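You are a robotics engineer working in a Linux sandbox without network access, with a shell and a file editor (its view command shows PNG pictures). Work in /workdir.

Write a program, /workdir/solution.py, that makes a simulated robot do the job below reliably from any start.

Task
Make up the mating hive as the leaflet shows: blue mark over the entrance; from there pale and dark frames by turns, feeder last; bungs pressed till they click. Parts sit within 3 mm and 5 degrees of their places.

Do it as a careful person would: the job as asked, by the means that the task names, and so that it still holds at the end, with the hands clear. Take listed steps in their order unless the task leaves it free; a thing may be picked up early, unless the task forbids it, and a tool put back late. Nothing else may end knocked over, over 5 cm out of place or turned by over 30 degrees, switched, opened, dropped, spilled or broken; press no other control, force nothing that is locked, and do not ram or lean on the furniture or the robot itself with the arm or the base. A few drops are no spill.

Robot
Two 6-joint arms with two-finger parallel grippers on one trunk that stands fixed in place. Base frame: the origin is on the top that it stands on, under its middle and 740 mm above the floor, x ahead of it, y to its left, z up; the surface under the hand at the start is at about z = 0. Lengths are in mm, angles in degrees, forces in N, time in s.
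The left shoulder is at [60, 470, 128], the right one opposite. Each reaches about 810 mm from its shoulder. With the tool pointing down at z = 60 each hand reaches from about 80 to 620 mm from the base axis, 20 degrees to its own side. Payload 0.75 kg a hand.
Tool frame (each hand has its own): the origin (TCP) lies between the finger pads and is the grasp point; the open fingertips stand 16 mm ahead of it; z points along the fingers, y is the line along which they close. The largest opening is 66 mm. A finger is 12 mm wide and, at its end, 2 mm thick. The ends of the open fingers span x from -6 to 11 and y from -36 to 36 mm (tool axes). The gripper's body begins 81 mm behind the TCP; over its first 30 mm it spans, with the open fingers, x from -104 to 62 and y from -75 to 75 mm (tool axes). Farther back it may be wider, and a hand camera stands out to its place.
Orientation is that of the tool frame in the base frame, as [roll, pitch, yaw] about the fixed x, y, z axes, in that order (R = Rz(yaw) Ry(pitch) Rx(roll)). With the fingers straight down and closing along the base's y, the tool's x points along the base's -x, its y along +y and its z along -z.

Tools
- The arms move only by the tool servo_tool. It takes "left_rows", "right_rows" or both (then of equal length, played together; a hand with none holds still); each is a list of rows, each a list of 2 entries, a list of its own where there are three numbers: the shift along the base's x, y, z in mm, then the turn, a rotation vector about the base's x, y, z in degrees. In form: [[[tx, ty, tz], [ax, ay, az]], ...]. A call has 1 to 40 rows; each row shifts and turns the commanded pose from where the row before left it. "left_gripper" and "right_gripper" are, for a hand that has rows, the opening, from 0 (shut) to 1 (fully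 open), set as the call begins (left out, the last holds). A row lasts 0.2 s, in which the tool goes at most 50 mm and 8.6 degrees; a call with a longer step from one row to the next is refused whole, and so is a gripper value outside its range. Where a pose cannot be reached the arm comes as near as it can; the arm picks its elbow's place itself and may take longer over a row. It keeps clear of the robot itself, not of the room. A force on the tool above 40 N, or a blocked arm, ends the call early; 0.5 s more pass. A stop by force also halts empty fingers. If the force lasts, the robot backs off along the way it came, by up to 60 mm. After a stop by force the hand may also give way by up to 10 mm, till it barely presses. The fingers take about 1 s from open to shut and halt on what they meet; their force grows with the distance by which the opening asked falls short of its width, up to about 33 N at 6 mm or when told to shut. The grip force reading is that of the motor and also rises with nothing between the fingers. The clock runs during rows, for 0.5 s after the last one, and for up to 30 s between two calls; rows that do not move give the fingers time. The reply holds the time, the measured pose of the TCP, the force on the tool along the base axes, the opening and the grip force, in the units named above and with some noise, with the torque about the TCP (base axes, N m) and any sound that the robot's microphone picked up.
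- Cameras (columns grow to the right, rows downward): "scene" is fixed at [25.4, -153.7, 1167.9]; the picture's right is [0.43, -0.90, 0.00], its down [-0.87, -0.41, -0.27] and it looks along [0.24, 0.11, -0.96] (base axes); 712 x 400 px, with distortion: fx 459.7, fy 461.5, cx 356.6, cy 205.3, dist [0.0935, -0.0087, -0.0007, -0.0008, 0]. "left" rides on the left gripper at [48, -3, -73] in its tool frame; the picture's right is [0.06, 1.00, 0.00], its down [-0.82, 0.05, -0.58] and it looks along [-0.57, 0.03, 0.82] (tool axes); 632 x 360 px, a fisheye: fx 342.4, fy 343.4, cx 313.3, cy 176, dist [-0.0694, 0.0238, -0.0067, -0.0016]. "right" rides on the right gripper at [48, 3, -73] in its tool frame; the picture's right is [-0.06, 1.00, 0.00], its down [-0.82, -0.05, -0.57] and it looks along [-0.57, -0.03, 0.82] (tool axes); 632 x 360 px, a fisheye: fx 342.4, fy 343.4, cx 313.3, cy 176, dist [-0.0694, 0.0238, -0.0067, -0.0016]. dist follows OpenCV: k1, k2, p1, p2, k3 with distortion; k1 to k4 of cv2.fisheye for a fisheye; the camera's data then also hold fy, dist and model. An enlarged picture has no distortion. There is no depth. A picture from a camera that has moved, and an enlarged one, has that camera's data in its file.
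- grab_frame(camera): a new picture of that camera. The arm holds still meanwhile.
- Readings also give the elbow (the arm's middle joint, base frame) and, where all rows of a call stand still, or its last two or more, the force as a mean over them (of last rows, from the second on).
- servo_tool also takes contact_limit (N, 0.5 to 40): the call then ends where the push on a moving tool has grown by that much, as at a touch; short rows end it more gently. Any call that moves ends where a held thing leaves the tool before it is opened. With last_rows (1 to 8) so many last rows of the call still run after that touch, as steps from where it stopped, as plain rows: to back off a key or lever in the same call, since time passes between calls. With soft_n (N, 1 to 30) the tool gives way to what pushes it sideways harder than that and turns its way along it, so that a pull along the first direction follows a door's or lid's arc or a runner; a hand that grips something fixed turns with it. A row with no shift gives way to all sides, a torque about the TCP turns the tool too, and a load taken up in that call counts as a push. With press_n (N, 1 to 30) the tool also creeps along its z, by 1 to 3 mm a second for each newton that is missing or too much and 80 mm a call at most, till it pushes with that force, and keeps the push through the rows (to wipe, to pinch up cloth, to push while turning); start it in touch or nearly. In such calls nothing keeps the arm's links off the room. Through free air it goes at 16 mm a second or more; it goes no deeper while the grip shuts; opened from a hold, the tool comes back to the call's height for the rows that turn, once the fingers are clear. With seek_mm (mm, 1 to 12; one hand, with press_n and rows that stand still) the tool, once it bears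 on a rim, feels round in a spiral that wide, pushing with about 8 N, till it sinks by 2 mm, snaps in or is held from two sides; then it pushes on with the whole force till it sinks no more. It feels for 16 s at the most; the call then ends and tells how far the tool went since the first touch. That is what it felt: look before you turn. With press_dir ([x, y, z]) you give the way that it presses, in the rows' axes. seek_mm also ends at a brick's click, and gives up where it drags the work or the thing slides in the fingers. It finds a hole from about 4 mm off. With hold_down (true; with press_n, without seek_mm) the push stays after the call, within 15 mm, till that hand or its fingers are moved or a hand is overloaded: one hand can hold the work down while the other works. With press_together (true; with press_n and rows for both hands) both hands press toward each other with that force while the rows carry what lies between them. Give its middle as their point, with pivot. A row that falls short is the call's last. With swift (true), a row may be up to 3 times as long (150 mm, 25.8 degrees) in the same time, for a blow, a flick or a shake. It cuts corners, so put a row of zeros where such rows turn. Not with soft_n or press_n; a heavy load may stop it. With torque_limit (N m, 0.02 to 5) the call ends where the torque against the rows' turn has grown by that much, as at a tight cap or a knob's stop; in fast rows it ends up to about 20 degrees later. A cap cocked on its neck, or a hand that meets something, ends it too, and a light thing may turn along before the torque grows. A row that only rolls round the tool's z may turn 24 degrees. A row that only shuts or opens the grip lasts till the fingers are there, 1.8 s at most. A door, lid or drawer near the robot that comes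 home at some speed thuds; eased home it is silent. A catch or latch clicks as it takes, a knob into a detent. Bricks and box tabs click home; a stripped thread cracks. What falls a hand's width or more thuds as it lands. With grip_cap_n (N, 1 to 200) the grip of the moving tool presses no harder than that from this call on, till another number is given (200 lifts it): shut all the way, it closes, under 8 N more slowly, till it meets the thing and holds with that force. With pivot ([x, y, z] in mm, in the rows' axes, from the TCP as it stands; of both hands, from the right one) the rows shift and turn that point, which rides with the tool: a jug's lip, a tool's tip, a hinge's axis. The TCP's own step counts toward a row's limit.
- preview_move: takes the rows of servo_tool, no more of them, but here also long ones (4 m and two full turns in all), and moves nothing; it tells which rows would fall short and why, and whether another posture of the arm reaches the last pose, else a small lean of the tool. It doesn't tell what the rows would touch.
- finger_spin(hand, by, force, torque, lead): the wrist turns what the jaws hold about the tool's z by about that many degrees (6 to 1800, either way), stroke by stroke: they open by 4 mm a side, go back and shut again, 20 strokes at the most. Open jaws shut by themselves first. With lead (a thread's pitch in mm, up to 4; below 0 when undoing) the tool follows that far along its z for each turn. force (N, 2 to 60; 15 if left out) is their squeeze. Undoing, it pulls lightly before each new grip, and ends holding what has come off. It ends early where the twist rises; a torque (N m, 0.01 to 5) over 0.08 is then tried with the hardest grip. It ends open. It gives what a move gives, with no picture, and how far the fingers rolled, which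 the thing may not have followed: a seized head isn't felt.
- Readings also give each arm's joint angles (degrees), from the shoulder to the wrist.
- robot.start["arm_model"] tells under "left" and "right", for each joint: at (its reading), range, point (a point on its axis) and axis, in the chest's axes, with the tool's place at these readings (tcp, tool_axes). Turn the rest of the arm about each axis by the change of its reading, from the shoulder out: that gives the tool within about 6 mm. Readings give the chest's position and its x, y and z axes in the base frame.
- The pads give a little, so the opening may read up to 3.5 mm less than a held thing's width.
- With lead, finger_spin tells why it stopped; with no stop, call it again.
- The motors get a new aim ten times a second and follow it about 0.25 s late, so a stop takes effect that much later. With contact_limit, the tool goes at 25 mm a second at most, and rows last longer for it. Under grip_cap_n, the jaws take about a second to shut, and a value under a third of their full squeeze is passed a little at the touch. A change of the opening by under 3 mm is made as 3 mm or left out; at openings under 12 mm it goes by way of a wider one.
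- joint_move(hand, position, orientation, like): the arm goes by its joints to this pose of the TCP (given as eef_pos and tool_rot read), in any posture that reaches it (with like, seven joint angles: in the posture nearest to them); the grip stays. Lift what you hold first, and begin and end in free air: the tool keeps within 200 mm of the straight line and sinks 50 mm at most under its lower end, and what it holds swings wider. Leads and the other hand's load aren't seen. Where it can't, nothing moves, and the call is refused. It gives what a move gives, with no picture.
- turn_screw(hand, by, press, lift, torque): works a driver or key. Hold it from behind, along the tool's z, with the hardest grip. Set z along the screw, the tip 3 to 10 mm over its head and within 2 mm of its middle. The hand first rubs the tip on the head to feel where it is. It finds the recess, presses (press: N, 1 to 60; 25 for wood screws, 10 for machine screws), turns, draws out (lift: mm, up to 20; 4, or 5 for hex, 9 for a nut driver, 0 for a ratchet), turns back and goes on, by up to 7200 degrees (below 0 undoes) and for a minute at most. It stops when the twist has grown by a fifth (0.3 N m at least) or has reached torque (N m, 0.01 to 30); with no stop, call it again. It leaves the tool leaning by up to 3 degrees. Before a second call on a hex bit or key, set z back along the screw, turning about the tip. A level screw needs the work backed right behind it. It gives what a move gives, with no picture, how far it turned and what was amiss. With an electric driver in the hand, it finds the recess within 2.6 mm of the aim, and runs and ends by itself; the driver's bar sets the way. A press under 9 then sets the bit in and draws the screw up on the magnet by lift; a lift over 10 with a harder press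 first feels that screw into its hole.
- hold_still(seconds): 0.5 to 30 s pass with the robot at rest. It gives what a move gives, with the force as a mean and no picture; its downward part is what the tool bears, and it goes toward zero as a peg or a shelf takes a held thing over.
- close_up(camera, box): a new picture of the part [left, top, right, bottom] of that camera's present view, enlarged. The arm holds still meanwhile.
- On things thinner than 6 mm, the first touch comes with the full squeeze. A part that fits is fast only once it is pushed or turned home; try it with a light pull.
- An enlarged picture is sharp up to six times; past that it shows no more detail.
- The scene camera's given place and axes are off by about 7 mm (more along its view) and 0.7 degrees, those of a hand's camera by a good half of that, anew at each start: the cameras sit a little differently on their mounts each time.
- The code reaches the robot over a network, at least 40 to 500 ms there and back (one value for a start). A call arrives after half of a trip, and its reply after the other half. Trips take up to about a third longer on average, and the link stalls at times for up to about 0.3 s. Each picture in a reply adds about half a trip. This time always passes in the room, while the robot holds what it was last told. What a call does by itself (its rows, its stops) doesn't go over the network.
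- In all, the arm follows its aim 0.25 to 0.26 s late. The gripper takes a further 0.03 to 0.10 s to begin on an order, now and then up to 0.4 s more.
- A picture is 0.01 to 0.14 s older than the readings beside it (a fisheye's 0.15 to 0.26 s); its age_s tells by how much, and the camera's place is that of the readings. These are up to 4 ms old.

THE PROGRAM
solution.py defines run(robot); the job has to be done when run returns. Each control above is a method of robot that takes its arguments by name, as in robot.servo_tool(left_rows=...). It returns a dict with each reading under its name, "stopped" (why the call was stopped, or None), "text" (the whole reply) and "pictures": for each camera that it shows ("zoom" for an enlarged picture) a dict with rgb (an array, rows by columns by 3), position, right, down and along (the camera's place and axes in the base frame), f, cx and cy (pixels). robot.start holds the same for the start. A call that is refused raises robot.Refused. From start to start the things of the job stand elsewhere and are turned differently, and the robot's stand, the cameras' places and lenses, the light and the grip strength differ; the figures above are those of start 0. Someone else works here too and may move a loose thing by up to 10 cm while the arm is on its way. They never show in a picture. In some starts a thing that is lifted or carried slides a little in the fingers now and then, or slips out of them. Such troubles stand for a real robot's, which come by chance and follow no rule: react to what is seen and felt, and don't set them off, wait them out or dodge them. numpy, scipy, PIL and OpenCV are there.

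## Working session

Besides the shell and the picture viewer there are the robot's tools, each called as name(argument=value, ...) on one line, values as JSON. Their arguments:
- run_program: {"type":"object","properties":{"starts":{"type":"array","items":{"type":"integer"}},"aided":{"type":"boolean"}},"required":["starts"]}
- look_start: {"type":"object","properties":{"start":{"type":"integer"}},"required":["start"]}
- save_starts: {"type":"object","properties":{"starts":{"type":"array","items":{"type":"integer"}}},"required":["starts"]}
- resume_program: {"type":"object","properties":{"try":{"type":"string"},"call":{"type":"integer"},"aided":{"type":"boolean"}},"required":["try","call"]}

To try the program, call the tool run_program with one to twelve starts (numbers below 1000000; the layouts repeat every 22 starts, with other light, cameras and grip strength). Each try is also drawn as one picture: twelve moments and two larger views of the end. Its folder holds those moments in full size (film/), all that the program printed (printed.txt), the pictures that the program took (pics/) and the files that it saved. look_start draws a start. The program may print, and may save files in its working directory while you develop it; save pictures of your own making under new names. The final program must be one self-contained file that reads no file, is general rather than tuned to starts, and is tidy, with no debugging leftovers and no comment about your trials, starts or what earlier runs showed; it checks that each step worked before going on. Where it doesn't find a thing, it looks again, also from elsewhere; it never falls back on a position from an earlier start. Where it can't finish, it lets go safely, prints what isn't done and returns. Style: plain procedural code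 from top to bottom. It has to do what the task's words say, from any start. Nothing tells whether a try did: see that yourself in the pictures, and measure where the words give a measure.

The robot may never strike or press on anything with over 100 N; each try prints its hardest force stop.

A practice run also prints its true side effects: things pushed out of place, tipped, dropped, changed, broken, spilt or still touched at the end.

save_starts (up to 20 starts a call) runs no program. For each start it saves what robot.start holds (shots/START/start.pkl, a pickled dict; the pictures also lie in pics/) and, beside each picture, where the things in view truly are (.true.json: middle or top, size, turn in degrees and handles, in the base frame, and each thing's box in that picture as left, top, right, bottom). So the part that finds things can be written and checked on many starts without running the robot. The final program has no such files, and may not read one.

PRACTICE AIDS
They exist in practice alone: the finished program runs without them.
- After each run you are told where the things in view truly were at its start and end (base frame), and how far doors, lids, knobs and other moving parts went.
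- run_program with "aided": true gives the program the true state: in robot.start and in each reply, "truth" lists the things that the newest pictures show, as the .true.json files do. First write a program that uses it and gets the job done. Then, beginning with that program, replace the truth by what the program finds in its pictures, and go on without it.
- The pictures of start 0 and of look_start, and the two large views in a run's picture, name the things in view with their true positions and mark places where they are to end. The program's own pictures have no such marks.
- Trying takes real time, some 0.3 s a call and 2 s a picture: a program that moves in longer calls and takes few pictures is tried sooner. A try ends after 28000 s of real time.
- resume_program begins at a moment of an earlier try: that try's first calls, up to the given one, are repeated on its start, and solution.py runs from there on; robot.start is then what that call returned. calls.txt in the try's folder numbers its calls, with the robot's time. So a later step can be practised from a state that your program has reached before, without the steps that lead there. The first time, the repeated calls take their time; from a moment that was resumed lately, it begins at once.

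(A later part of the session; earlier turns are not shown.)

```bash
cd /workdir; cat src/e_parts.py; cat rep.py; cat devhook.py; cat x7.py
```

```text
# ---------------------------------------------------------------------------
# The kit. A part's origin is under the middle of its footprint, and its -x end is the entrance's.
# ---------------------------------------------------------------------------

RACK_Y, RACK_SLOTS, HIVE_SLOTS = -175.0, np.arange(-126, 127, 42.0), np.arange(-78, 79, 26.0)

RACK_WALLS = [side + (0, RACK_Y, 0) for side in mirrored([box(-145, 145, 53, 63, 9, 73.5)], "y")]
BOARD, RACK = shape([box(-160, 160, -440, 440, 0, 9)] + RACK_WALLS, pitch=7), shape(RACK_WALLS, pitch=20)
FLOOR = shape([box(-119, 119, -65, 65, 0, 12), box(107, 119, -53, 53, 12, 26)] + mirrored(
    [box(-94, 119, 53, 65, 12, 26), box(-93.5, -88.5, 41, 53, 12, 21)]
    + [box(x - 6.1, x + 6.1, 40.3, 52.5, 12, 30.8) for x in (-68.3, 100.3)]
    + [box(x - 6.1, x + 6.1, 40.3, 52.5, 30.8, 37, 2.4) for x in (-68.3, 100.3)], "y"))
BLOCK = shape([box(-6, 6, -52, 52, 7, 14)] + mirrored([box(-6, 6, 12, 52, 0, 7)], "y"), pitch=2.5)
BODY = shape(mirrored([box(91, 103, -65, 65, 0, 100)], "x") + mirrored(
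    [box(-91, 91, 53, 65, 0, 73), box(-91, 91, 60, 65, 73, 100)]
    + [box(x + 9.7, x + 16.3, 53, 60, 73, 82.5, 1.5) for x in HIVE_SLOTS[:-1]], "y"))
FRAME, FEEDER = (shape([box(-8.85, 8.85, -59, 59, 61, 69.6), box(-5.7, 5.7, -15.6, 15.6, 69.6, 85), box(-half, half, -48, 48, 2, 61)], pitch=4)
                 for half in (6.9, 8.8))
COVER = shape([box(-103, 103, -65, 65, 7, 13)] + mirrored([box(95, 103, -65, 65, 13, 35)], "x") + mirrored([box(-95, 95, 57, 65, 13, 35)], "y")
              + mirrored([box(80, 83, 50, 53, 0, 7)], "xy"), rings=[(62, 0, 13, 11.7), (-40, 0, 13, 7.8)])
ROOF_HANDLE = box(-44.5, 44.5, -9.5, 9.5, 25, 46)
ROOF = dict(shape([box(-111.5, 111.5, -73.5, 73.5, 0, 25, 0.8), ROOF_HANDLE]), planes=planes_of(
    [box(-111, 111, -73, 73, 21, 25), ROOF_HANDLE] + mirrored([box(106, 111, -73, 73, 0, 21)], "x") + mirrored([box(-106, 106, 68, 73, 0, 21)], "y")))
BIG_BUNG = shape([], drums=[(11.5, 0, 6), (15.8, 6, 21.6)])
SMALL_BUNG = shape([], drums=[(7.5, 0, 6), (11.8, 6, 21.6)])

# What the hands keep clear of besides: the table, the leaflet behind the board, the camera's mast and the arms' feet.
TABLE = shape([box(-400, 1000, -900, 900, -50, 0)], pitch=900)
LEAFLET_ROOM = shape([box(172, 420, -330, 330, 0, 275, (95, 95, 0, 0))], pitch=25)
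MAST = shape([box(-60, 90, -75, 75, 0, 30), box(-30, 70, -45, 45, 30, 700)], pitch=25)
ARM_FOOT = shape([], drums=[(104, 0, 30), (80, 30, 100), (60, 100, 170)])

# The arm's links, each in its own axes.
UPPER_ARM_LINK = shape([box(-30, 30, -35, 35, 0, 300), box(0, 90, -40, 40, 265, 335)], pitch=20)
FOREARM_LINK = shape([box(-30, 30, -35, 35, 0, 300)], pitch=20)
PALM = shape([box(-26, 40, -76, 76, -106, -80), box(20, 72, -16, 16, -102, -66), box(-105, -20, -25, 25, -145, -100),
              box(-40, 40, -40, 40, -235, -106)], pitch=10)
FINGERTIP = np.array([1.2, 0, 18.6])


@cache
def fingers(width):
    """Both fingers, this far open."""
    y = width / 2
    return shape(mirrored([box(-16, 15, y, y + 16, -18, 18.6, (12, 8.6, 0, 14.4)), box(-28, 28, y, y + 27, -50, -18, (12, 13, 0, 11)),
                           box(-28, 28, y, y + 27, -80, -50)], "y"), pitch=4)


def finger_outline():
    """The edges by which the fully open fingers stand out in their own camera's picture."""
    corners = np.array(mirrored([box(-15.65, 14.1, 35.95, 48.9, -18.4, 18.65, (11.75, 7.95, -2.9, 14.3))], "y"))
    starts, ends = corners[:, [0, 2, 4]].reshape(-1, 1, 3), corners[:, [4, 6, 5]].reshape(-1, 1, 3)
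    points = starts + np.linspace(0.05, 0.95, 14)[:, None] * (ends - starts)
    speck = shape([box(-1, 1, -1, 1, -200, -199)])
    return dict(speck, points=points.reshape(-1, 3), ways=np.broadcast_to(unit(ends - starts), points.shape).reshape(-1, 3))


def pinches(width, points, turn, leans, bite, cost=0.0):
    """Ways to hold a part: the hand's pose in the part's axes, the width between the fingers, and a cost."""
    turns = [turn @ hand_turn(0, lean) for lean in leans]
    return [(pose(point - way @ (FINGERTIP - (0, 0, bite)), way), width, cost) for point in np.array(points, float) for way in turns]


def frame_grasps(thickness):
    """By the handle's ends, from above or from a side; or else across the frame, anywhere round its edge."""
    grasps = pinches(31.6, [(0, 0, 79)], UPRIGHT, np.arange(-135, 136, 5), 5)
    grasps += pinches(31.6, [(0, 0, 78), (0, 0, 80)], UPRIGHT, (-108, -100, -90, 90, 100, 108), 0, 3)
    for width, y, z, outward in ((11.4, 0, 79, 0), (17.7, 53, 65, 50), (thickness, 42, 32, 90), (thickness, 42, 8, 135), (thickness, 0, 7, 180)):
        for side in (-1, 1) if y else (1,):
            grasps += pinches(width, [(0, side * y, z)], ACROSS, np.arange(-80, 81, 10) - side * outward, 4.5, 6)
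    return grasps


def bung_grasps(width):
    """Across the head, from any side; or else end to end."""
    return (pinches(width, [(0, 0, 16)], UPRIGHT, ALL_ROUND, 4.5) + pinches(width, [(0, 0, 11.5)], UPRIGHT, ALL_ROUND, 3, 1.5)
            + pinches(21.6, [(0, 0, 10.8)], spin("x", 90), (0, 10, 20), 3, 3))


def kind(form, grasps, likenesses, rests, lift, mouth, stands=None, rolls=()):
    """A kind of part. It looks the same in so many turns about z, and lies in the turns of rests, mostly in the first two.
    To be taken anew it is set down in those, or in the stands. lift frees it from its place, and mouth is the height
    over its seat at which it may first touch. Close to a wall it may be taken askew by the rolls."""
    middle, alike = (form["low"] + form["high"]) / 2, [pose(turn=spin("z", 360 * i / likenesses)) for i in range(likenesses)]
    askew = [like @ pose(middle + (0, 0, abs(roll) / 7.5), spin("y", roll)) @ pose(-middle) for roll in rolls for like in alike]
    return SimpleNamespace(form=form, grasps=grasps, lift=lift, mouth=mouth, rests=rests, stands=stands or rests[:2], middle=middle,
                           likenesses=np.array(alike), takings=np.array(alike + askew))


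UPRIGHT, ACROSS, BACK = np.eye(3), spin("z", 90), spin("z", 180)
LEANS, ALL_ROUND = np.arange(-45, 46, 5), np.r_[np.arange(-180, 180, 10), -135, -45, 45, 135]
KINDS = {
    "floor": kind(FLOOR, [], 1, [UPRIGHT], 0, 0),
    "block": kind(BLOCK, pinches(12, [(0, 0, 8)], ACROSS, ALL_ROUND, 4.5) + pinches(12, [(0, -25, 8), (0, 25, 8)], ACROSS, ALL_ROUND, 4.5, 1.5)
                  + pinches(14, [(0, -25, 7), (0, 25, 7)], spin("y", 90) @ ACROSS, ALL_ROUND, 1.5, 1.5),
                  2, [UPRIGHT, spin("x", 90), spin("y", 90), spin("y", -90), spin("x", 180)], 40, 16, rolls=(-15, -10, 10, 15)),
    "body": kind(BODY, sum((pinches(5, [(0, -62.5, 92), (0, 62.5, 92)], turn, LEANS, 11) + pinches(12, [(-97, 0, 85), (97, 0, 85)], turn @ ACROSS, LEANS, 15, 1.5)
                            for turn in (UPRIGHT, BACK)), []), 1, [UPRIGHT], 25, 11),
    **{name: kind(form, frame_grasps(thickness), 2, [UPRIGHT, spin("y", 90), spin("y", -90)], 97, 27, stands=[UPRIGHT, spin("x", 79)])
       for name, form, thickness in (("frame", FRAME, 13.8), ("feeder", FEEDER, 17.6))},
    "cover": kind(COVER, sum((pinches(8, [(0, -61, 26)], turn, LEANS, 8) + pinches(8, [(0, 61, 26)], turn, LEANS, 8)
                              + pinches(8, [(-99, 0, 26), (99, 0, 26)], turn @ ACROSS, LEANS, 8, 1.0) for turn in (UPRIGHT, BACK)), []), 1, [UPRIGHT], 22, 8),
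    **{name: kind(form, bung_grasps(width), 12, [UPRIGHT, spin("y", 90), spin("y", 180)], 30, 8)
       for name, form, width in (("big bung", BIG_BUNG, 32), ("small bung", SMALL_BUNG, 24))},
    "roof": kind(ROOF, pinches(19, [(0, 0, 37)], UPRIGHT, LEANS, 8), 2, [UPRIGHT], 36, 21),
}

# The leaflet's steps in their order: each part's kind and colour, what it sits on, and where.
STEPS = {
    "entrance block": ("block", "pale", "floor", (-80.5, 0, 12)),
    "body": ("body", "white", "floor", (16, 0, 26.5)),
    "feeder": ("feeder", "pink", "body", (HIVE_SLOTS[6], 0, 12)),
    **{f"dark frame {i + 1}": ("frame", "brown", "body", (x, 0, 12)) for i, x in enumerate(HIVE_SLOTS[1:6:2])},
    **{f"pale frame {i + 1}": ("frame", "pale", "body", (x, 0, 12)) for i, x in enumerate(HIVE_SLOTS[0:6:2])},
    "inner cover": ("cover", "pale", "body", (0, 0, 93)),
    "yellow bung": ("small bung", "yellow", "inner cover", (-40, 0, 7)),
    "red bung": ("big bung", "red", "inner cover", (62, 0, 7)),
    "roof": ("roof", "white", "body", (0, 0, 108.2)),
}
# offline replay of saved states (practice only)
import pickle,dev,json,glob,builtins
import hive
from hive import *
exec(open('/workdir/devhook.py').read(),vars(hive)); from hive import snap,unsnap,overlay
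def picture(d,call):
    import os
    calls=[int(l.split()[0]) for l in open(d+'/calls.txt') if 'grab_frame' in l or 'close_up' in l]
    files=sorted((f for f in glob.glob(d+'/pics/*.png') if not os.path.basename(f).startswith('000_')),key=lambda f:int(os.path.basename(f).split('_')[0]))
    return files[calls.index(call)-len(calls)] if len(files)<len(calls) else files[calls.index(call)]
def load(run,n):
    d=glob.glob(f'/workdir/runs/{run}*')[0]; st=pickle.load(open(f'{d}/st{n:03d}.pkl','rb'))
    class R:
        def preview_move(s,**k): return {'text':''}
    job=unsnap(R(),st); views=[]
    for v in st['views']:
        f=picture(d,v['call']) if v['arm'] else f"{d}/mosaic{v['call']}.png"
        rgb=cv2.GaussianBlur(cv2.imread(f)[...,::-1].astype(np.float32),(0,0),.7)
        v=dict(v,rgb=rgb,gx=cv2.Scharr(rgb,cv2.CV_32F,1,0,scale=1/32),gy=cv2.Scharr(rgb,cv2.CV_32F,0,1,scale=1/32),arm=v['arm'] and job.arms[v['arm']])
        views.append(screen_arms(job,v,hand_at(v['arm'],v['joints'])@v['arm'].mount if v['arm'] else job.scene_camera))
    return job,views,({**job.parts,**job.things}.get(st.get('thing'))),st
def wire(im,view,camera,form,at,col):
    for solid in form['corners'].reshape(-1,8,3):
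        for a,b,_,_ in EDGES:
            p=carry(inverse(camera)@at,np.linspace(solid[a],solid[b],8))
            if p[:,2].min()>10: cv2.polylines(im,[np.round(to_pixels(view,p)*8).astype(np.int32)],False,col,1,cv2.LINE_AA,3)
def bgr(view,gamma=1): return (255*(np.clip(view['rgb'],0,255)/255)**gamma).astype(np.uint8)[...,::-1].copy()
# practice only: logging hooks, appended to hive.py
def snap(job):
    import copy
    kn=lambda t:None if t.kind is None else next(k for k,v in KINDS.items() if v is t.kind)
    th=lambda t:dict({k:copy.deepcopy(v) for k,v in vars(t).items() if k not in('kind','form')},kind=kn(t))
    lens=lambda v:{a:b for a,b in v.items() if a not in('distances','nearness','gx','gy','rgb','screens','arm')}
    return dict(things={n:th(t) for n,t in {**job.parts,**job.things}.items()},known=list(job.things),
        arms={h:{k:(v.name if k=='held' and v else lens(v) if k=='lens' else copy.deepcopy(v)) for k,v in vars(x).items()} for h,x in job.arms.items()},
        rest={k:(lens(v) if k=='scene_lens' else copy.deepcopy(v)) for k,v in vars(job).items() if k not in('robot','arms','things','parts')})
def unsnap(robot,st):
    job=SimpleNamespace(robot=robot,arms={},**{'clicks':0,**st['rest']}); T={}
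    for n,t in st['things'].items():
        k=KINDS.get(STEPS[n][0] if n in STEPS else t['kind']); T[n]=SimpleNamespace(**dict(vars(new_thing(n,STEPS[n][0] if n in STEPS else None,None)),**dict(t,kind=k,form=k.form if k else BOARD)))
    job.parts={n:T[n] for n in STEPS if n in T}; job.things={n:T[n] for n in st['known']}
    for h,x in st['arms'].items():
        arm=job.arms[h]=SimpleNamespace(**dict(vars(new_arm(h)),**dict(x,held=T[x['held']] if x['held'] else None)))
        arm.lens=dict(arm.lens,screens=[(fingers(FULL_OPENING),inverse(arm.mount))])
        if 'rgb' not in arm.lens: arm.lens['rgb']=None
    return job
def restore(robot,path):
    import pickle
    st=pickle.load(open(path,'rb')); DEV.calls=st.get('calls',0); return unsnap(robot,st)
def overlay(view,camera,things,focus):
    im=np.clip(view['rgb'],0,255).astype(np.uint8)[...,::-1].copy()
    for n,(form,at,seen) in things.items():
        if seen:
            p,w=outline(view,camera,form,at,[(f,a) for m,(f,a,_) in things.items() if m!=n])
            if len(p):
                for q in traces(view,inverse(camera)@at,p,w)[0]: cv2.circle(im,tuple(np.round(q*16).astype(int)),11,(255,0,255) if n==focus else (255,160,0),-1,cv2.LINE_AA,4)
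    return im
def hook(robot,seconds):
    import sys,time,pickle,traceback; sys.path.insert(0,'/workdir')
    import dev; dev.watchdog(seconds); G=globals(); S=SimpleNamespace(n=0,t0=time.time(),calls=0,push=0,w=0,notes=[],depth=0); G['DEV']=S
    log=open('log.txt','w')
    def wrap(name):
        def deco(f):
            old=G[name]; G[name]=lambda *a,**k:f(old,*a,**k)
        return deco
    def say(*a): print(f'[{time.time()-S.t0:4.0f} c{S.calls}]',*a,file=log,flush=True)
    G['say']=say
    for m in ('servo_tool','joint_move','grab_frame','close_up','preview_move','hold_still'):
        def count(m=m,old=getattr(robot,m)):
            def f(**k):
                try: r=old(**k)
                except robot.Refused as e: say('   REFUSED',m,str(e)[:200]); raise
                finally: S.calls+=1
                S.last=r
                if r.get('heard'): say('   SOUND',r['heard'])
                if r.get('stopped'): say('   STOPPED',r['stopped'],'|',r['text'][:300].replace('\n',' '))
                return r
            return f
        setattr(robot,m,count())
    def dump(job,views,**more):
        S.n+=1
        pickle.dump(dict(snap(job),views=[dict({k:v for k,v in view.items() if k not in('rgb','gx','gy','distances','nearness','screens')},arm=view['arm'] and view['arm'].hand) for view in views],**more),open(f'st{S.n:03d}.pkl','wb'))
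        return S.n
    S.dump,S.wrap=dump,wrap
    @wrap('hand_view')
    def _(old,*a,**k):
        v=old(*a,**k); v['call']=S.calls; return v
    @wrap('scene_view')
    def _(old,job):
        v=old(job); v['call']=S.calls; return v
    @wrap('stitched')
    def _(old,pics):
        p=old(pics); cv2.imwrite(f'mosaic{S.calls}.png',np.clip(p['rgb'],0,255).astype(np.uint8)[...,::-1]); return p
    @wrap('look')
    def _(old,job,views,thing=None,doubt=None):
        before=[v['arm'] and hand_at(v['arm']) for v in views]; at=thing.at if thing else None
        n=dump(job,views,thing=thing and thing.name,doubt=doubt)
        items=old(job,views,thing,doubt); out=f'  look{n}'
        for i,v in enumerate(views):
            if thing: cv2.imwrite(f'ov{n:03d}_{i}.jpg',overlay(v,items[i]['at'],{k:(t['form'],t['at'],t['seen']) for k,t in items.items() if t['form']},thing.name))
            out+=f" {v['arm'].hand[0] if v['arm'] else 's'}:{items[i]['count']}/{items[i]['score']:.2f}"
            if v['arm']: e=twist_to(hand_at(v['arm']),before[i]); out+=f" d{np.linalg.norm(e[:3]):.1f}/{np.linalg.norm(e[3:])/DEG:.1f}"
        if thing:
            r=items[thing.name]; e=twist_to(r['at'],at); out+=f" | {thing.name} {r['count']}/{r['score']:.2f} at{r['at'][:3,3].round(1)} d{e[:3].round(1)}{(e[3:]/DEG).round(1)}"
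        say(out); return items
    @wrap('plainest')
    def _(old,*a):
        S.best=old(*a); return S.best
    @wrap('locate')
    def _(old,job,view,thing,radius,least):
        camera_of(job,view); at=thing.at; n=dump(job,[view],thing=thing.name,radius=radius,least=least); ok=old(job,view,thing,radius,least); b=S.best; out=''
        if 'at' in b:
            m=carry(b['at'],thing.kind.middle); out=f"{b['count']}/{b['score']:.2f} mid{m.round(1)} up{b['at'][2,:3].round(2)} yaw{yaw_of(b['at']):.0f}"+('' if at is None else f" d{(m-carry(at,thing.kind.middle)).round(1)}")
            if view['arm']: cv2.imwrite(f'ov{n:03d}_0.jpg',overlay(view,view['camera'],{**{k:(t.form,t.at,t.firm) for k,t in job.things.items()},thing.name:(thing.form,b['at'],True)},thing.name))
        say(f"  locate{n}",view['arm'].hand[0] if view['arm'] else 's',thing.name,radius,ok,f"plain {b['plain']:.2f}",out,'mark' if thing.form is BODY and job.mark_seen else ''); return ok
    @wrap('locate_fallen')
    def _(old,job,views,thing):
        ns=[]
        for v in views: camera_of(job,v); ns.append(dump(job,[v],thing=thing.name))
        old(job,views,thing); S.fallen_views=ns
        say('FALLEN',thing.name,ns,thing.name in job.things and (carry(thing.at,thing.kind.middle).round().tolist(),'tilt',round(np.degrees(np.arccos(thing.at[2,2])))))
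    @wrap('find_board')
    def _(old,job,view):
        dump(job,[view]); ok=old(job,view); say('board',ok,ok and job.things['board'].at[:2,3].round(1),ok and round(yaw_of(job.things['board'].at),1)); return ok
    @wrap('read_rack')
    def _(old,job,view):
        old(job,view); say('rack',''.join(t.name[0] for t in sorted((t for t in job.things.values() if t.hangs),key=lambda t:t.at[0,3])))
    @wrap('plan_move')
    def _(old,job,thing,goals,tight=False):
        n=dump(job,[],thing=thing.name,goals=goals); m=old(job,thing,goals,tight)
        if tight: say('   tight')
        if not m: say(f'PLAN{n}',thing.name,'none'); return m
        z=m.hand[:3,2]; zt=(thing.at@m.grasp)[:3,2]
        say(f'PLAN{n}',thing.name,m.arm.hand,'held' if m.arm.held else '','w',m.width,'tip',carry(m.grasp,FINGERTIP).round(),f"roll {np.degrees(np.arcsin((thing.at@m.grasp)[2,1])):.0f} lean {np.degrees(np.arccos(-zt[2])):.0f}>{np.degrees(np.arccos(-z[2])):.0f}@{np.degrees(np.arctan2(z[1],z[0])):.0f} cam{'under' if m.hand[2,0]<0 else 'top'}",'goal' if m.last else 'REST',m.place[:3,3].round(1)); return m
    @wrap('settle')
    def _(old,job,arm,goal,point=FINGERTIP,within=(.6,.6,1.5),**k):
        c=S.calls; old(job,arm,goal,point,within,**k); e=carry(hand_at(arm),point)-carry(goal,point)
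        if (np.abs(e)>within).any(): say('   unsettled',e.round(1),round(gap(hand_at(arm),goal)[1],1))
    @wrap('lower')
    def _(old,job,arm,goal,*a,**k):
        mid=carry(arm.grip,arm.held.kind.middle); S.steps=[]; S.err=lambda:(carry(hand_at(arm),mid)-carry(goal,mid)).round(1); e0=S.err()
        try: r=old(job,arm,goal,*a,**k)
        finally: st=S.steps; S.steps=None
        e=twist_to(hand_at(arm),goal); say('   lower',' '.join(','.join(f'{x:g}' for x in v) for v in [e0]+st+[S.err()]),(e[3:]/DEG).round(1),'F',S.last.get(arm.hand+'_force'),'w',arm.width); return r
    @wrap('check_hold')
    def _(old,arm,width):
        if abs(arm.width-S.w)>0.25: say('   width',arm.width,'of',width)
        S.w=arm.width; old(arm,width)
    @wrap('drive')
    def _(old,job,arm,path,pace=30.0,free=True,**k):
        rec=dict(c=S.calls,hand=arm.hand,held=arm.held and arm.held.name,path=np.array(path),q0=arm.joints,o0=arm.order,lead=arm.lead.copy(),free=free,pace=pace,by=[f.name for f in traceback.extract_stack() if f.name not in('_','<lambda>','f')][-3:])
        r=old(job,arm,path,pace,free,**k)
        with open('drives.pkl','ab') as f: pickle.dump(dict(rec,q1=arm.joints,o1=arm.order,F=r[arm.hand+'_force']),f)
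        if getattr(S,'steps',None) is not None: S.steps.append(S.err())
        if np.abs(arm.joints-path[-1]).max()>3: say('   OFF',arm.hand,(arm.joints-path[-1]).round(1))
        return r
    @wrap('send')
    def _(old,job,arm,orders,**k):
        r=old(job,arm,orders,**k)
        if S.push: S.push.append(f"{r[arm.hand+'_force'][2]:.0f}N:"+','.join(f'{x:.1f}' for x in carry(hand_at(arm),S.point)-carry(S.push[0],S.point)))
        return r
    @wrap('bear_down')
    def _(old,job,arm,forces,point=FINGERTIP,drag=(0,0)):
        S.push=[hand_at(arm)] if len(forces)>1 else 0; S.point=point
        try: old(job,arm,forces,point,drag)
        finally:
            if S.push: say('    push',np.round(drag,1),*S.push[1:])
            S.push=0
    @wrap('advance')
    def _(old,job,thing):
        S.moves+=1
        try: return old(job,thing)
        except (Mishap,robot.Refused) as e:
            say('MISHAP',e,'@',[f.name for f in traceback.extract_tb(e.__traceback__) if f.name not in('_','<lambda>','f')]); S.notes.append(f'{thing.name}: {str(e)[:70]}'); raise
    def save(job,tag):
        pickle.dump(dict(snap(job),calls=S.calls),open(f"ck_{tag.replace(' ','_')}.pkl",'wb')); say('CHECKPOINT',tag,'call',S.calls)
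    @wrap('install')
    def _(old,job,thing):
        save(job,thing.name); S.moves=0; old(job,thing)
        e=twist_to(thing.at,min(place_of(job,thing)@thing.kind.likenesses,key=lambda a:gap(a,thing.at)[1])); say('DONE',thing.name,S.moves,e[:3].round(1),(e[3:]/DEG).round(1))
        if S.moves>1: S.notes.append(f'{thing.name} x{S.moves}')
    return S
def resume(robot,path,first):
    job=restore(robot,path); steps=list(STEPS)
    for name in steps[steps.index(first):]: install(job,job.parts[name])
    stand_down(job)
real_run=run
def run(robot):
    import time
    S=hook(robot,4000)
    try: real_run(robot)
    finally: print('calls',S.calls,'secs',round(time.time()-S.t0),'; '.join(S.notes)[:600])
```

```bash
cd /workdir; cat src/d_vision.py; cat src/b_shapes.py
```

```text
# ---------------------------------------------------------------------------
# Pictures, and the fitting of shapes to their edges.
# ---------------------------------------------------------------------------

# Colours in a picture that is balanced on the board: R - G and G - B as shares of R + G + B,
# the leeway of each, and the R + G + B below which a pixel is too dim.
BOARD_COLOUR = np.array([215, 195, 165])
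COLOURS = {"white": (0.005, 0.005, 0.03, 0.04, 600), "pale": (0.025, 0.06, 0.045, 0.07, 620), "brown": (0.11, 0.07, 0.06, 0.045, 250),
           "pink": (0.18, 0.012, 0.11, 0.035, 300), "red": (0.42, 0.025, 0.29, 0.06, 130), "yellow": (0.065, 0.3, 0.085, 0.17, 260),
           "green": (-0.05, 0.08, 0.045, 0.05, 250)}


def to_pixels(view, points):
    """Pixels of points given in the camera's axes."""
    x, y, z = points[..., 0], points[..., 1], points[..., 2]
    if view["model"] == "fisheye":
        reach = np.maximum(np.hypot(x, y), 1e-9)
        angle = np.minimum(np.arctan2(reach, z), 1.3)
        scale = angle * np.polyval(np.r_[view["dist"][::-1], 1], angle ** 2) / reach
        x, y = x * scale, y * scale
    else:
        x, y = x / np.maximum(z, 1), y / np.maximum(z, 1)
        if view["model"] == "radial":
            k1, k2, p1, p2, _ = view["dist"]
            r2 = np.minimum(x * x + y * y, 2)
            grow = 1 + k1 * r2 + k2 * r2 * r2
            x, y = x * grow + 2 * p1 * x * y + p2 * (r2 + 2 * x * x), y * grow + p1 * (r2 + 2 * y * y) + 2 * p2 * x * y
    return np.stack([view["f"] * x + view["cx"], view["fy"] * y + view["cy"]], -1)


def make_view(picture):
    """A picture with its lens, the place that the robot gives for its camera, and its colour gradients.

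    Its screens are shapes that hide others and have their poses in the camera's axes."""
    view = {"model": picture.get("model", "plain"), "dist": np.array(picture.get("dist", np.zeros(5))), "f": picture["f"],
            "fy": picture.get("fy", picture["f"]), "cx": picture["cx"], "cy": picture["cy"]}
    axes = Rotation.from_matrix(np.c_[picture["right"], picture["down"], picture["along"]]).as_matrix()
    view["given"] = pose(picture["position"], axes)
    view["rgb"] = cv2.GaussianBlur(picture["rgb"].astype(np.float32), (0, 0), 0.7)
    view["gx"] = cv2.Scharr(view["rgb"], cv2.CV_32F, 1, 0, scale=1 / 32)
    view["gy"] = cv2.Scharr(view["rgb"], cv2.CV_32F, 0, 1, scale=1 / 32)
    view["size"], view["screens"] = np.array(picture["rgb"].shape[1::-1]), []
    view["balance"] = np.float32([1.2, 1.2, 1.2])
    return view


def sample(image, pixels):
    flat = pixels.reshape(-1, 2).astype(np.float32)
    padded = np.zeros((-(-len(flat) // 1000) * 1000 or 1000, 2), np.float32)
    padded[:len(flat)] = flat
    values = cv2.remap(image, padded.reshape(-1, 1000, 2), None, cv2.INTER_LINEAR, borderMode=cv2.BORDER_CONSTANT)
    return values.reshape((-1,) + image.shape[2:])[:len(flat)].reshape(pixels.shape[:-1] + image.shape[2:])


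def in_frame(view, pixels, margin=3):
    return ((pixels >= margin) & (pixels <= view["size"] - 1 - margin)).all(-1)


def tint(view, colour, shade=1):
    """How like one of the COLOURS each pixel is, from 0 to 1. Shade makes a colour so many times dimmer and deeper."""
    redness, yellowness, red_leeway, yellow_leeway, bright = COLOURS[colour]
    red, green, blue = np.moveaxis(view["rgb"] * view["balance"], -1, 0)
    total = (red + green + blue + 1) * shade
    off = (((red - green) / total - redness) / red_leeway) ** 2 + (((green - blue) / total - yellowness) / yellow_leeway) ** 2
    return (np.minimum(total / bright, 1) ** 3 / (1 + off ** 2)).astype(np.float32)


def hidden(eye, points, things):
    """Which points are screened from the eye by any of the things, each a shape and its pose."""
    out = np.zeros(len(points), bool)
    for form, at in things if len(points) else ():
        back = inverse(at)
        start, end = carry(back, points), carry(back, eye)
        run = end - start
        start = start + 0.5 * unit(run)
        with np.errstate(divide="ignore", invalid="ignore"):
            a, b = (form["low"] - start) / run, (form["high"] - start) / run
            near = np.flatnonzero(~out & (np.maximum(np.minimum(a, b).max(1), 0) < np.minimum(np.maximum(a, b).min(1), 1)))
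            normals, offsets = form["planes"][..., :3].reshape(-1, 3), form["planes"][..., 3].ravel()
            height = (start[near] @ normals.T + offsets + 0.05).reshape(len(near), len(form["planes"]), 6)
            rate = (run[near] @ normals.T + 1e-9).reshape(height.shape)
            cross = -height / rate
        enter = np.maximum(np.where(rate < 0, cross, -np.inf).max(2), 0)
        leave = np.minimum(np.where(rate > 0, cross, np.inf).min(2), 1)
        out[near] = (enter < leave).any(1)
    return out


def in_sight(view, camera, points, screens):
    """The pixels of points, and which of them the picture shows."""
    local = carry(inverse(camera), points)
    pixels = to_pixels(view, local)
    shown = (local[:, 2] > 20) & in_frame(view, pixels)
    shown[shown] = ~hidden(camera[:3, 3], points[shown], screens + [(form, camera @ at) for form, at in view["screens"]])
    return pixels, shown


def outline(view, camera, form, at, screens):
    """The points and directions, in the shape's own axes, of its edges that this picture can show."""
    points, ways = form["points"], form["ways"]
    eye = carry(inverse(at), camera[:3, 3])
    for radius, z0, z1 in form["drums"]:
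        side = np.arccos(min(radius / max(np.hypot(eye[0], eye[1]), 1e-6), 1))
        for angle in np.arctan2(eye[1], eye[0]) + np.array([side, -side]) if side > 0.5 else ():
            heights = np.linspace(z0, z1, 7)[1:-1]
            points = np.r_[points, np.c_[np.full(5, radius * np.cos(angle)), np.full(5, radius * np.sin(angle)), heights]]
            ways = np.r_[ways, np.tile([0, 0, 1.0], (5, 1))]
    kept = (np.abs((unit(points - eye) * ways).sum(1)) < 0.95) & in_sight(view, camera, carry(at, points), [(form, at)] + screens)[1]
    return points[kept], ways[kept]


def traces(view, seen_from, points, ways):
    """Where edge points fall in the picture, and the edges' normals there."""
    local = carry(seen_from, points)
    pixels = to_pixels(view, local)
    tangents = unit(to_pixels(view, local + 0.5 * ways @ seen_from[:3, :3].T) - pixels)
    return pixels, tangents[:, ::-1] * [1, -1]


def shares_of(points, ways, pixels, normals):
    """How much each edge point counts: half, where two edges fall together in the picture."""
    a, b = KDTree(pixels).query_pairs(7, output_type="ndarray").T
    together = (np.abs(((pixels[a] - pixels[b]) * normals[a]).sum(1)) < 2) & (np.abs((normals[a] * normals[b]).sum(1)) > 0.98)
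    twins = together & (np.linalg.norm(np.cross(points[a] - points[b], ways[a]), axis=1) > 2)
    return np.where(np.isin(np.arange(len(points)), np.r_[a[twins], b[twins]]), 0.5, 1)


def find_edges(view, pixels, normals, reach):
    """For each point, the three best edges of like direction across it: their offsets in pixels and their merits."""
    steps = np.arange(-reach - 1, reach + 2)
    tangents = normals[:, ::-1] * [1, -1]
    grid = pixels[:, None] + steps[:, None] * normals[:, None]
    gx, gy = (sum(sample(view[key], grid + side * tangents[:, None]) for side in (-1.5, 0, 1.5)) / 3 for key in ("gx", "gy"))
    across = np.linalg.norm(gx * normals[:, None, :1] + gy * normals[:, None, 1:], axis=2)
    along = np.linalg.norm(gx * tangents[:, None, :1] + gy * tangents[:, None, 1:], axis=2)
    before, middle, after = across[:, :-2], across[:, 1:-1], across[:, 2:]
    strength = np.maximum(middle - 2.0 * along[:, 1:-1] - 1.0, 0)
    merit = np.where((middle > before) & (middle >= after) & in_frame(view, grid[:, 1:-1], 2), strength / (strength + 4), 0)
    offsets = steps[1:-1] + 0.5 * (before - after) / np.minimum(before - 2 * middle + after, -1e-6)
    best = np.argsort(-merit * np.exp(-0.5 * (steps[1:-1] / reach) ** 2), axis=1)[:, :3]
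    return np.clip(np.take_along_axis(offsets, best, 1), -reach - 1, reach + 1), np.take_along_axis(merit, best, 1)


def doubt_of(at, shift, turn, pivot=None):
    """A doubt is six twists by which a pose may be off: here, mm along and degrees about the axes of a pivot."""
    pivot = pose(at[:3, 3]) if pivot is None else pivot
    axes = pivot[:3, :3]
    return np.block([[axes, np.cross(axes.T, at[:3, 3] - pivot[:3, 3]).T], [np.zeros((3, 3)), axes]]) * spread(shift, turn)


def item(at, doubt=None, form=None, seen=True):
    """A camera or a thing in a fit: its pose, its doubt (None: fixed), its shape, and whether its edges count."""
    return {"at": at, "guess": at, "doubt": doubt, "form": form, "seen": seen and form is not None}


def screens_for(items, name):
    return [(other["form"], other["at"]) for key, other in items.items() if key != name and other["form"] is not None]


def slopes(view, camera, at, points, normals):
    """For each edge point: its place, and how many pixels it moves across its edge for a millimetre along each base axis."""
    places = carry(at, points)
    local = carry(inverse(camera), places)
    moved = to_pixels(view, local[:, None] + 0.1 * camera[:3, :3]) - to_pixels(view, local)[:, None]
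    return places, 10 * (moved * normals[:, None]).sum(2)


def fit(shots, items, reaches=(10, 6, 4, 3)):
    """Moves the items so that their edges meet those in the shots, each a view and the name of its camera.

    Each item then holds its new pose, its covariance, and the share of its edges that was found ("score")."""
    free = [name for name, thing in items.items() if thing["doubt"] is not None]
    slot = {name: slice(6 * i, 6 * i + 6) for i, name in enumerate(free)}
    firmness = np.linalg.inv(block_diag(*[items[name]["doubt"] @ items[name]["doubt"].T for name in free]))
    for round_number, reach in enumerate(reaches):
        if round_number % 2 == 0:
            edges = [(view, camera, name, outline(view, items[camera]["at"], thing["form"], thing["at"], screens_for(items, name)))
                     for view, camera in shots for name, thing in items.items() if thing["seen"]]
        rows, offsets, merits, owners = [np.zeros((0, len(firmness)))], [np.zeros((0, 3))], [np.zeros((0, 3))], []
        shares = np.zeros(0)
        for view, camera, name, (points, ways) in edges:
            if len(points):
                pixels, normals = traces(view, inverse(items[camera]["at"]) @ items[name]["at"], points, ways)
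                places, slope = slopes(view, items[camera]["at"], items[name]["at"], points, normals)
                row = np.zeros((len(points), len(firmness)))
                for key, sign in ((name, 1), (camera, -1)):
                    if key in slot:
                        row[:, slot[key]] = sign * np.c_[slope, np.cross(places - items[key]["at"][:3, 3], slope)]
                offset, merit = find_edges(view, pixels, normals, reach)
                rows, offsets, merits = rows + [row], offsets + [offset], merits + [merit]
                owners += [(name, camera)] * len(points)
                shares = np.r_[shares, shares_of(points, ways, pixels, normals)]
        rows, offsets, merits = np.concatenate(rows), np.concatenate(offsets), np.concatenate(merits)
        pull = np.concatenate([twist_to(items[name]["guess"], items[name]["at"]) for name in free])
        step = np.zeros(len(firmness))
        for width in np.geomspace(reach / 2, max(reach / 4, 0.8), 5):
            likeness = merits * np.exp(-0.5 * ((offsets - (rows @ step)[:, None]) / width) ** 2)
            weights = shares[:, None] * likeness / (likeness.sum(1, keepdims=True) + 0.25) / (width ** 2 + 1.5)
            normal = (rows.T * weights.sum(1)) @ rows + firmness
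            step = np.linalg.solve(normal, rows.T @ (weights * offsets).sum(1) + firmness @ pull)
        for name in free:
            items[name]["at"] = nudged(items[name]["at"], step[slot[name]])
    found = shares * (merits * np.exp(-0.5 * (offsets - (rows @ step)[:, None]) ** 2)).max(1)
    covariance = np.linalg.inv(normal)
    for name, thing in items.items():
        own = np.array([name in owner for owner in owners], bool)
        thing["count"], thing["score"] = int(own.sum()), found[own].sum() / max(shares[own].sum(), 1)
        thing["covariance"] = covariance[slot[name], slot[name]] if name in slot else np.zeros((6, 6))
    return found.sum() - 0.2 * shares.sum() - 0.5 * (pull - step) @ firmness @ (pull - step)


def edge_layers(view):
    """For each of eight directions, which pixels lie on an edge that faces about that way."""
    gx, gy = view["gx"], view["gy"]
    xx, yy, xy = (gx * gx).sum(2), (gy * gy).sum(2), (gx * gy).sum(2)
    angle = 0.5 * np.arctan2(cv2.blur(2 * xy, (3, 3)), cv2.blur(xx - yy, (3, 3)))
    size = np.sqrt(xx + yy) * 8
    ridge = cv2.Canny((size * np.cos(angle)).astype(np.int16), (size * np.sin(angle)).astype(np.int16), 30, 50, L2gradient=True) > 0
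    return [ridge & (np.abs((angle / np.pi * 8 - k + 4) % 8 - 4) < 0.9) for k in range(8)]


def edge_distances(layers):
    """For each layer, each pixel's distance to its nearest edge, in eighths of a pixel."""
    return [cv2.convertScaleAbs(np.minimum(cv2.distanceTransform(np.uint8(~layer), cv2.DIST_L2, 3), 31), alpha=8) for layer in layers]


def nearness(view, width):
    """For each layer, a reward for being within about that many pixels of an edge; the smaller, the more edges there are all around."""
    if "distances" not in view:
        view["distances"], view["nearness"] = edge_distances(edge_layers(view)), {}
    if width not in view["nearness"]:
        bell = np.exp(-0.5 * (np.arange(256, dtype=np.float32) / 8 / width) ** 2)
        view["nearness"][width] = layers = np.empty((8, *view["distances"][0].shape), np.float16)
        for layer, distance in zip(layers, view["distances"]):
            layer[:] = bell[distance] - 0.7 * cv2.blur(bell[distance], (12 * width + 9,) * 2)
    return view["nearness"][width]


def rewards(view, seen_from, points, ways, layers):
    """The reward of each edge point for each of many poses in the camera's axes."""
    turns = seen_from[:, :3, :3].transpose(0, 2, 1).astype(np.float32)
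    local = points.astype(np.float32) @ turns + seen_from[:, None, :3, 3].astype(np.float32)
    pixels = to_pixels(view, local)
    tangents = to_pixels(view, local + ways.astype(np.float32) @ turns) - pixels
    layer = np.rint(np.arctan2(tangents[..., 1], tangents[..., 0]) / np.pi * 8 + 4).astype(int) % 8
    column, row = np.clip(np.rint(pixels), 0, view["size"] - 1).astype(int).transpose(2, 0, 1)
    return np.float32(layers[layer, row, column]) * (in_frame(view, pixels) & (local[..., 2] > 20))


def search(shots, items, name, tries=2500, keep=4):
    """The likeliest poses of one item (a camera or a thing) within its doubt, by a coarse match of edges."""
    random = np.random.default_rng(0)
    mover = items[name]
    groups = []
    for view, camera in shots:
        for key, thing in items.items():
            if thing["seen"] and name in (key, camera):
                points, ways = outline(view, items[camera]["at"], thing["form"], thing["at"], screens_for(items, key))
                if len(points):
                    groups.append((view, camera, key, points, ways))
    total = sum(len(group[3]) for group in groups)
    if total < 8:
        return [mover["at"]]

    def judge(draws, width, budget):
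        moved, value, stride = many_nudged(mover["at"], draws @ mover["doubt"].T), 0, max(1, total // budget)
        for view, camera, key, points, ways in groups:
            seen_from = np.linalg.inv(moved) @ items[key]["at"] if camera == name else inverse(items[camera]["at"]) @ moved
            value = value + rewards(view, seen_from, points[::stride], ways[::stride], nearness(view, width)).mean(1) * len(points) / total
        return value - 0.003 * (draws ** 2).sum(1)

    draws = random.normal(size=(tries, 6))
    draws[0] = 0
    draws = draws[np.argsort(-judge(draws, 6, 120))[:20]]
    for width, scale in ((6, 0.25), (3, 0.15), (3, 0.1), (3, 0.06), (2, 0.04)):
        trials = draws[:, None] + random.normal(size=(len(draws), 40, 6)) * scale * random.random((1, 40, 1)) * 1.5
        trials[:, 0] = draws
        values = judge(trials.reshape(-1, 6), width, 200).reshape(len(draws), 40)
        draws = trials[np.arange(len(draws)), values.argmax(1)]
    chosen = []
    for draw in draws[np.argsort(-values.max(1))]:
        if len(chosen) < keep and all(np.linalg.norm(draw - other) > 0.3 for other in chosen):
            chosen.append(draw)
    return list(many_nudged(mover["at"], np.array(chosen) @ mover["doubt"].T))


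def best_fit(shots, items, name, starts, reaches=(8, 5, 3)):
    """Fits from each of several poses of one item, and keeps the best outcome."""
    outcomes = []
    for start in starts:
        trial = {key: dict(thing) for key, thing in items.items()}
        trial[name]["at"] = start
        outcomes.append((fit(shots, trial, reaches), trial))
    value, trial = max(outcomes, key=lambda outcome: outcome[0])
    for key in items:
        items[key].update(trial[key])
    return value


# ---------------------------------------------------------------------------
# Shapes: unions of boxes (which may taper upward), with points along their visible edges.
# ---------------------------------------------------------------------------

FACES = [(0, 3, 2, 1), (4, 5, 6, 7), (0, 1, 5, 4), (1, 2, 6, 5), (2, 3, 7, 6), (3, 0, 4, 7)]
EDGES = [(0, 1, 0, 2), (1, 2, 0, 3), (2, 3, 0, 4), (3, 0, 0, 5), (4, 5, 1, 2), (5, 6, 1, 3),
         (6, 7, 1, 4), (7, 4, 1, 5), (0, 4, 2, 5), (1, 5, 2, 3), (2, 6, 3, 4), (3, 7, 4, 5)]


def box(x0, x1, y0, y1, z0, z1, taper=(0, 0, 0, 0)):
    """The eight corners of a box whose top is drawn in by taper at its x0, x1, y0 and y1 sides."""
    a, b, c, d = np.broadcast_to(taper, 4)
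    return np.array([(x0, y0, z0), (x1, y0, z0), (x1, y1, z0), (x0, y1, z0), (x0 + a, y0 + c, z1),
                     (x1 - b, y0 + c, z1), (x1 - b, y1 - d, z1), (x0 + a, y1 - d, z1)], float)


def mirrored(solids, axes):
    for axis in axes:
        flip = np.where(np.arange(3) == "xyz".index(axis), -1, 1)
        solids = solids + [solid * flip for solid in solids]
    return solids


def planes_of(solids):
    corners = np.array(solids)[:, FACES]
    normals = unit(np.cross(corners[:, :, 2] - corners[:, :, 0], corners[:, :, 3] - corners[:, :, 1]))
    outward = corners.mean(2) - np.array(solids).mean(1)[:, None]
    normals *= np.sign((normals * outward).sum(-1))[..., None]
    return np.concatenate([normals, -(normals * corners.mean(2)).sum(-1, keepdims=True)], -1)


def depth_in(planes, points):
    """How deep each point lies in the union of the solids; negative outside."""
    return -(planes[..., :3] @ points.T + planes[..., 3:]).max(1).min(0)


def shape(solids, rings=(), drums=(), pitch=5.0):
    """rings are circles (x, y, z, radius); drums are cylinders about z (radius, z0, z1)."""
    points, ways = [np.zeros((0, 3))], [np.zeros((0, 3))]
    planes = planes_of(solids) if solids else None
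    for index, solid in enumerate(solids):
        for a, b, one, other in EDGES:
            length = np.linalg.norm(solid[b] - solid[a])
            if length < 3.5:
                continue
            count = max(2, int(round(length / pitch)))
            share = (np.arange(count) + 0.5) / count
            along = solid[a] + share[:, None] * (solid[b] - solid[a])
            first, second = planes[index, one, :3], planes[index, other, :3]
            filled = sum(depth_in(planes, along + 0.3 * side) > 0 for side in (first - second, second - first, first + second))
            real = filled % 2 == 0
            points.append(along[real])
            ways.append(np.tile((solid[b] - solid[a]) / length, (real.sum(), 1)))
    solids, rings = list(solids), list(rings)
    for radius, z0, z1 in drums:
        rings += [(0, 0, z0, radius), (0, 0, z1, radius)]
        slab = box(-0.966 * radius, 0.966 * radius, -0.258 * radius, 0.258 * radius, z0, z1)
        solids += [slab @ spin("z", angle).T for angle in range(0, 180, 30)]
    for x, y, z, radius in rings:
        angle = np.arange(32) * np.pi / 16
        points.append(np.c_[x + radius * np.cos(angle), y + radius * np.sin(angle), np.full(32, z)])
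        ways.append(np.c_[-np.sin(angle), np.cos(angle), np.zeros(32)])
    corners = np.concatenate(solids)
    return {"planes": planes_of(solids), "points": np.concatenate(points), "ways": np.concatenate(ways), "drums": drums,
            "corners": corners, "hull": np.concatenate(points + [corners]), "low": corners.min(0), "high": corners.max(0)}


def apart(ones, others, enough=30.0):
    """The least distance, up to enough, between two lists of shapes with their poses; negative where they overlap."""
    least = enough
    for one, other in product(ones, others):
        for (form, at), (solid, solid_at) in ((one, other), (other, one)):
            into = inverse(solid_at) @ at
            corners = carry(into, form["corners"])
            if (corners.min(0) > solid["high"] + least).any() or (corners.max(0) < solid["low"] - least).any():
                break
            points = carry(into, form["hull"])
            points = points[((points > solid["low"] - max(least, 0)) & (points < solid["high"] + max(least, 0))).all(1)]
            least = min(least, -depth_in(solid["planes"], points).max(initial=-enough))
    return least
```

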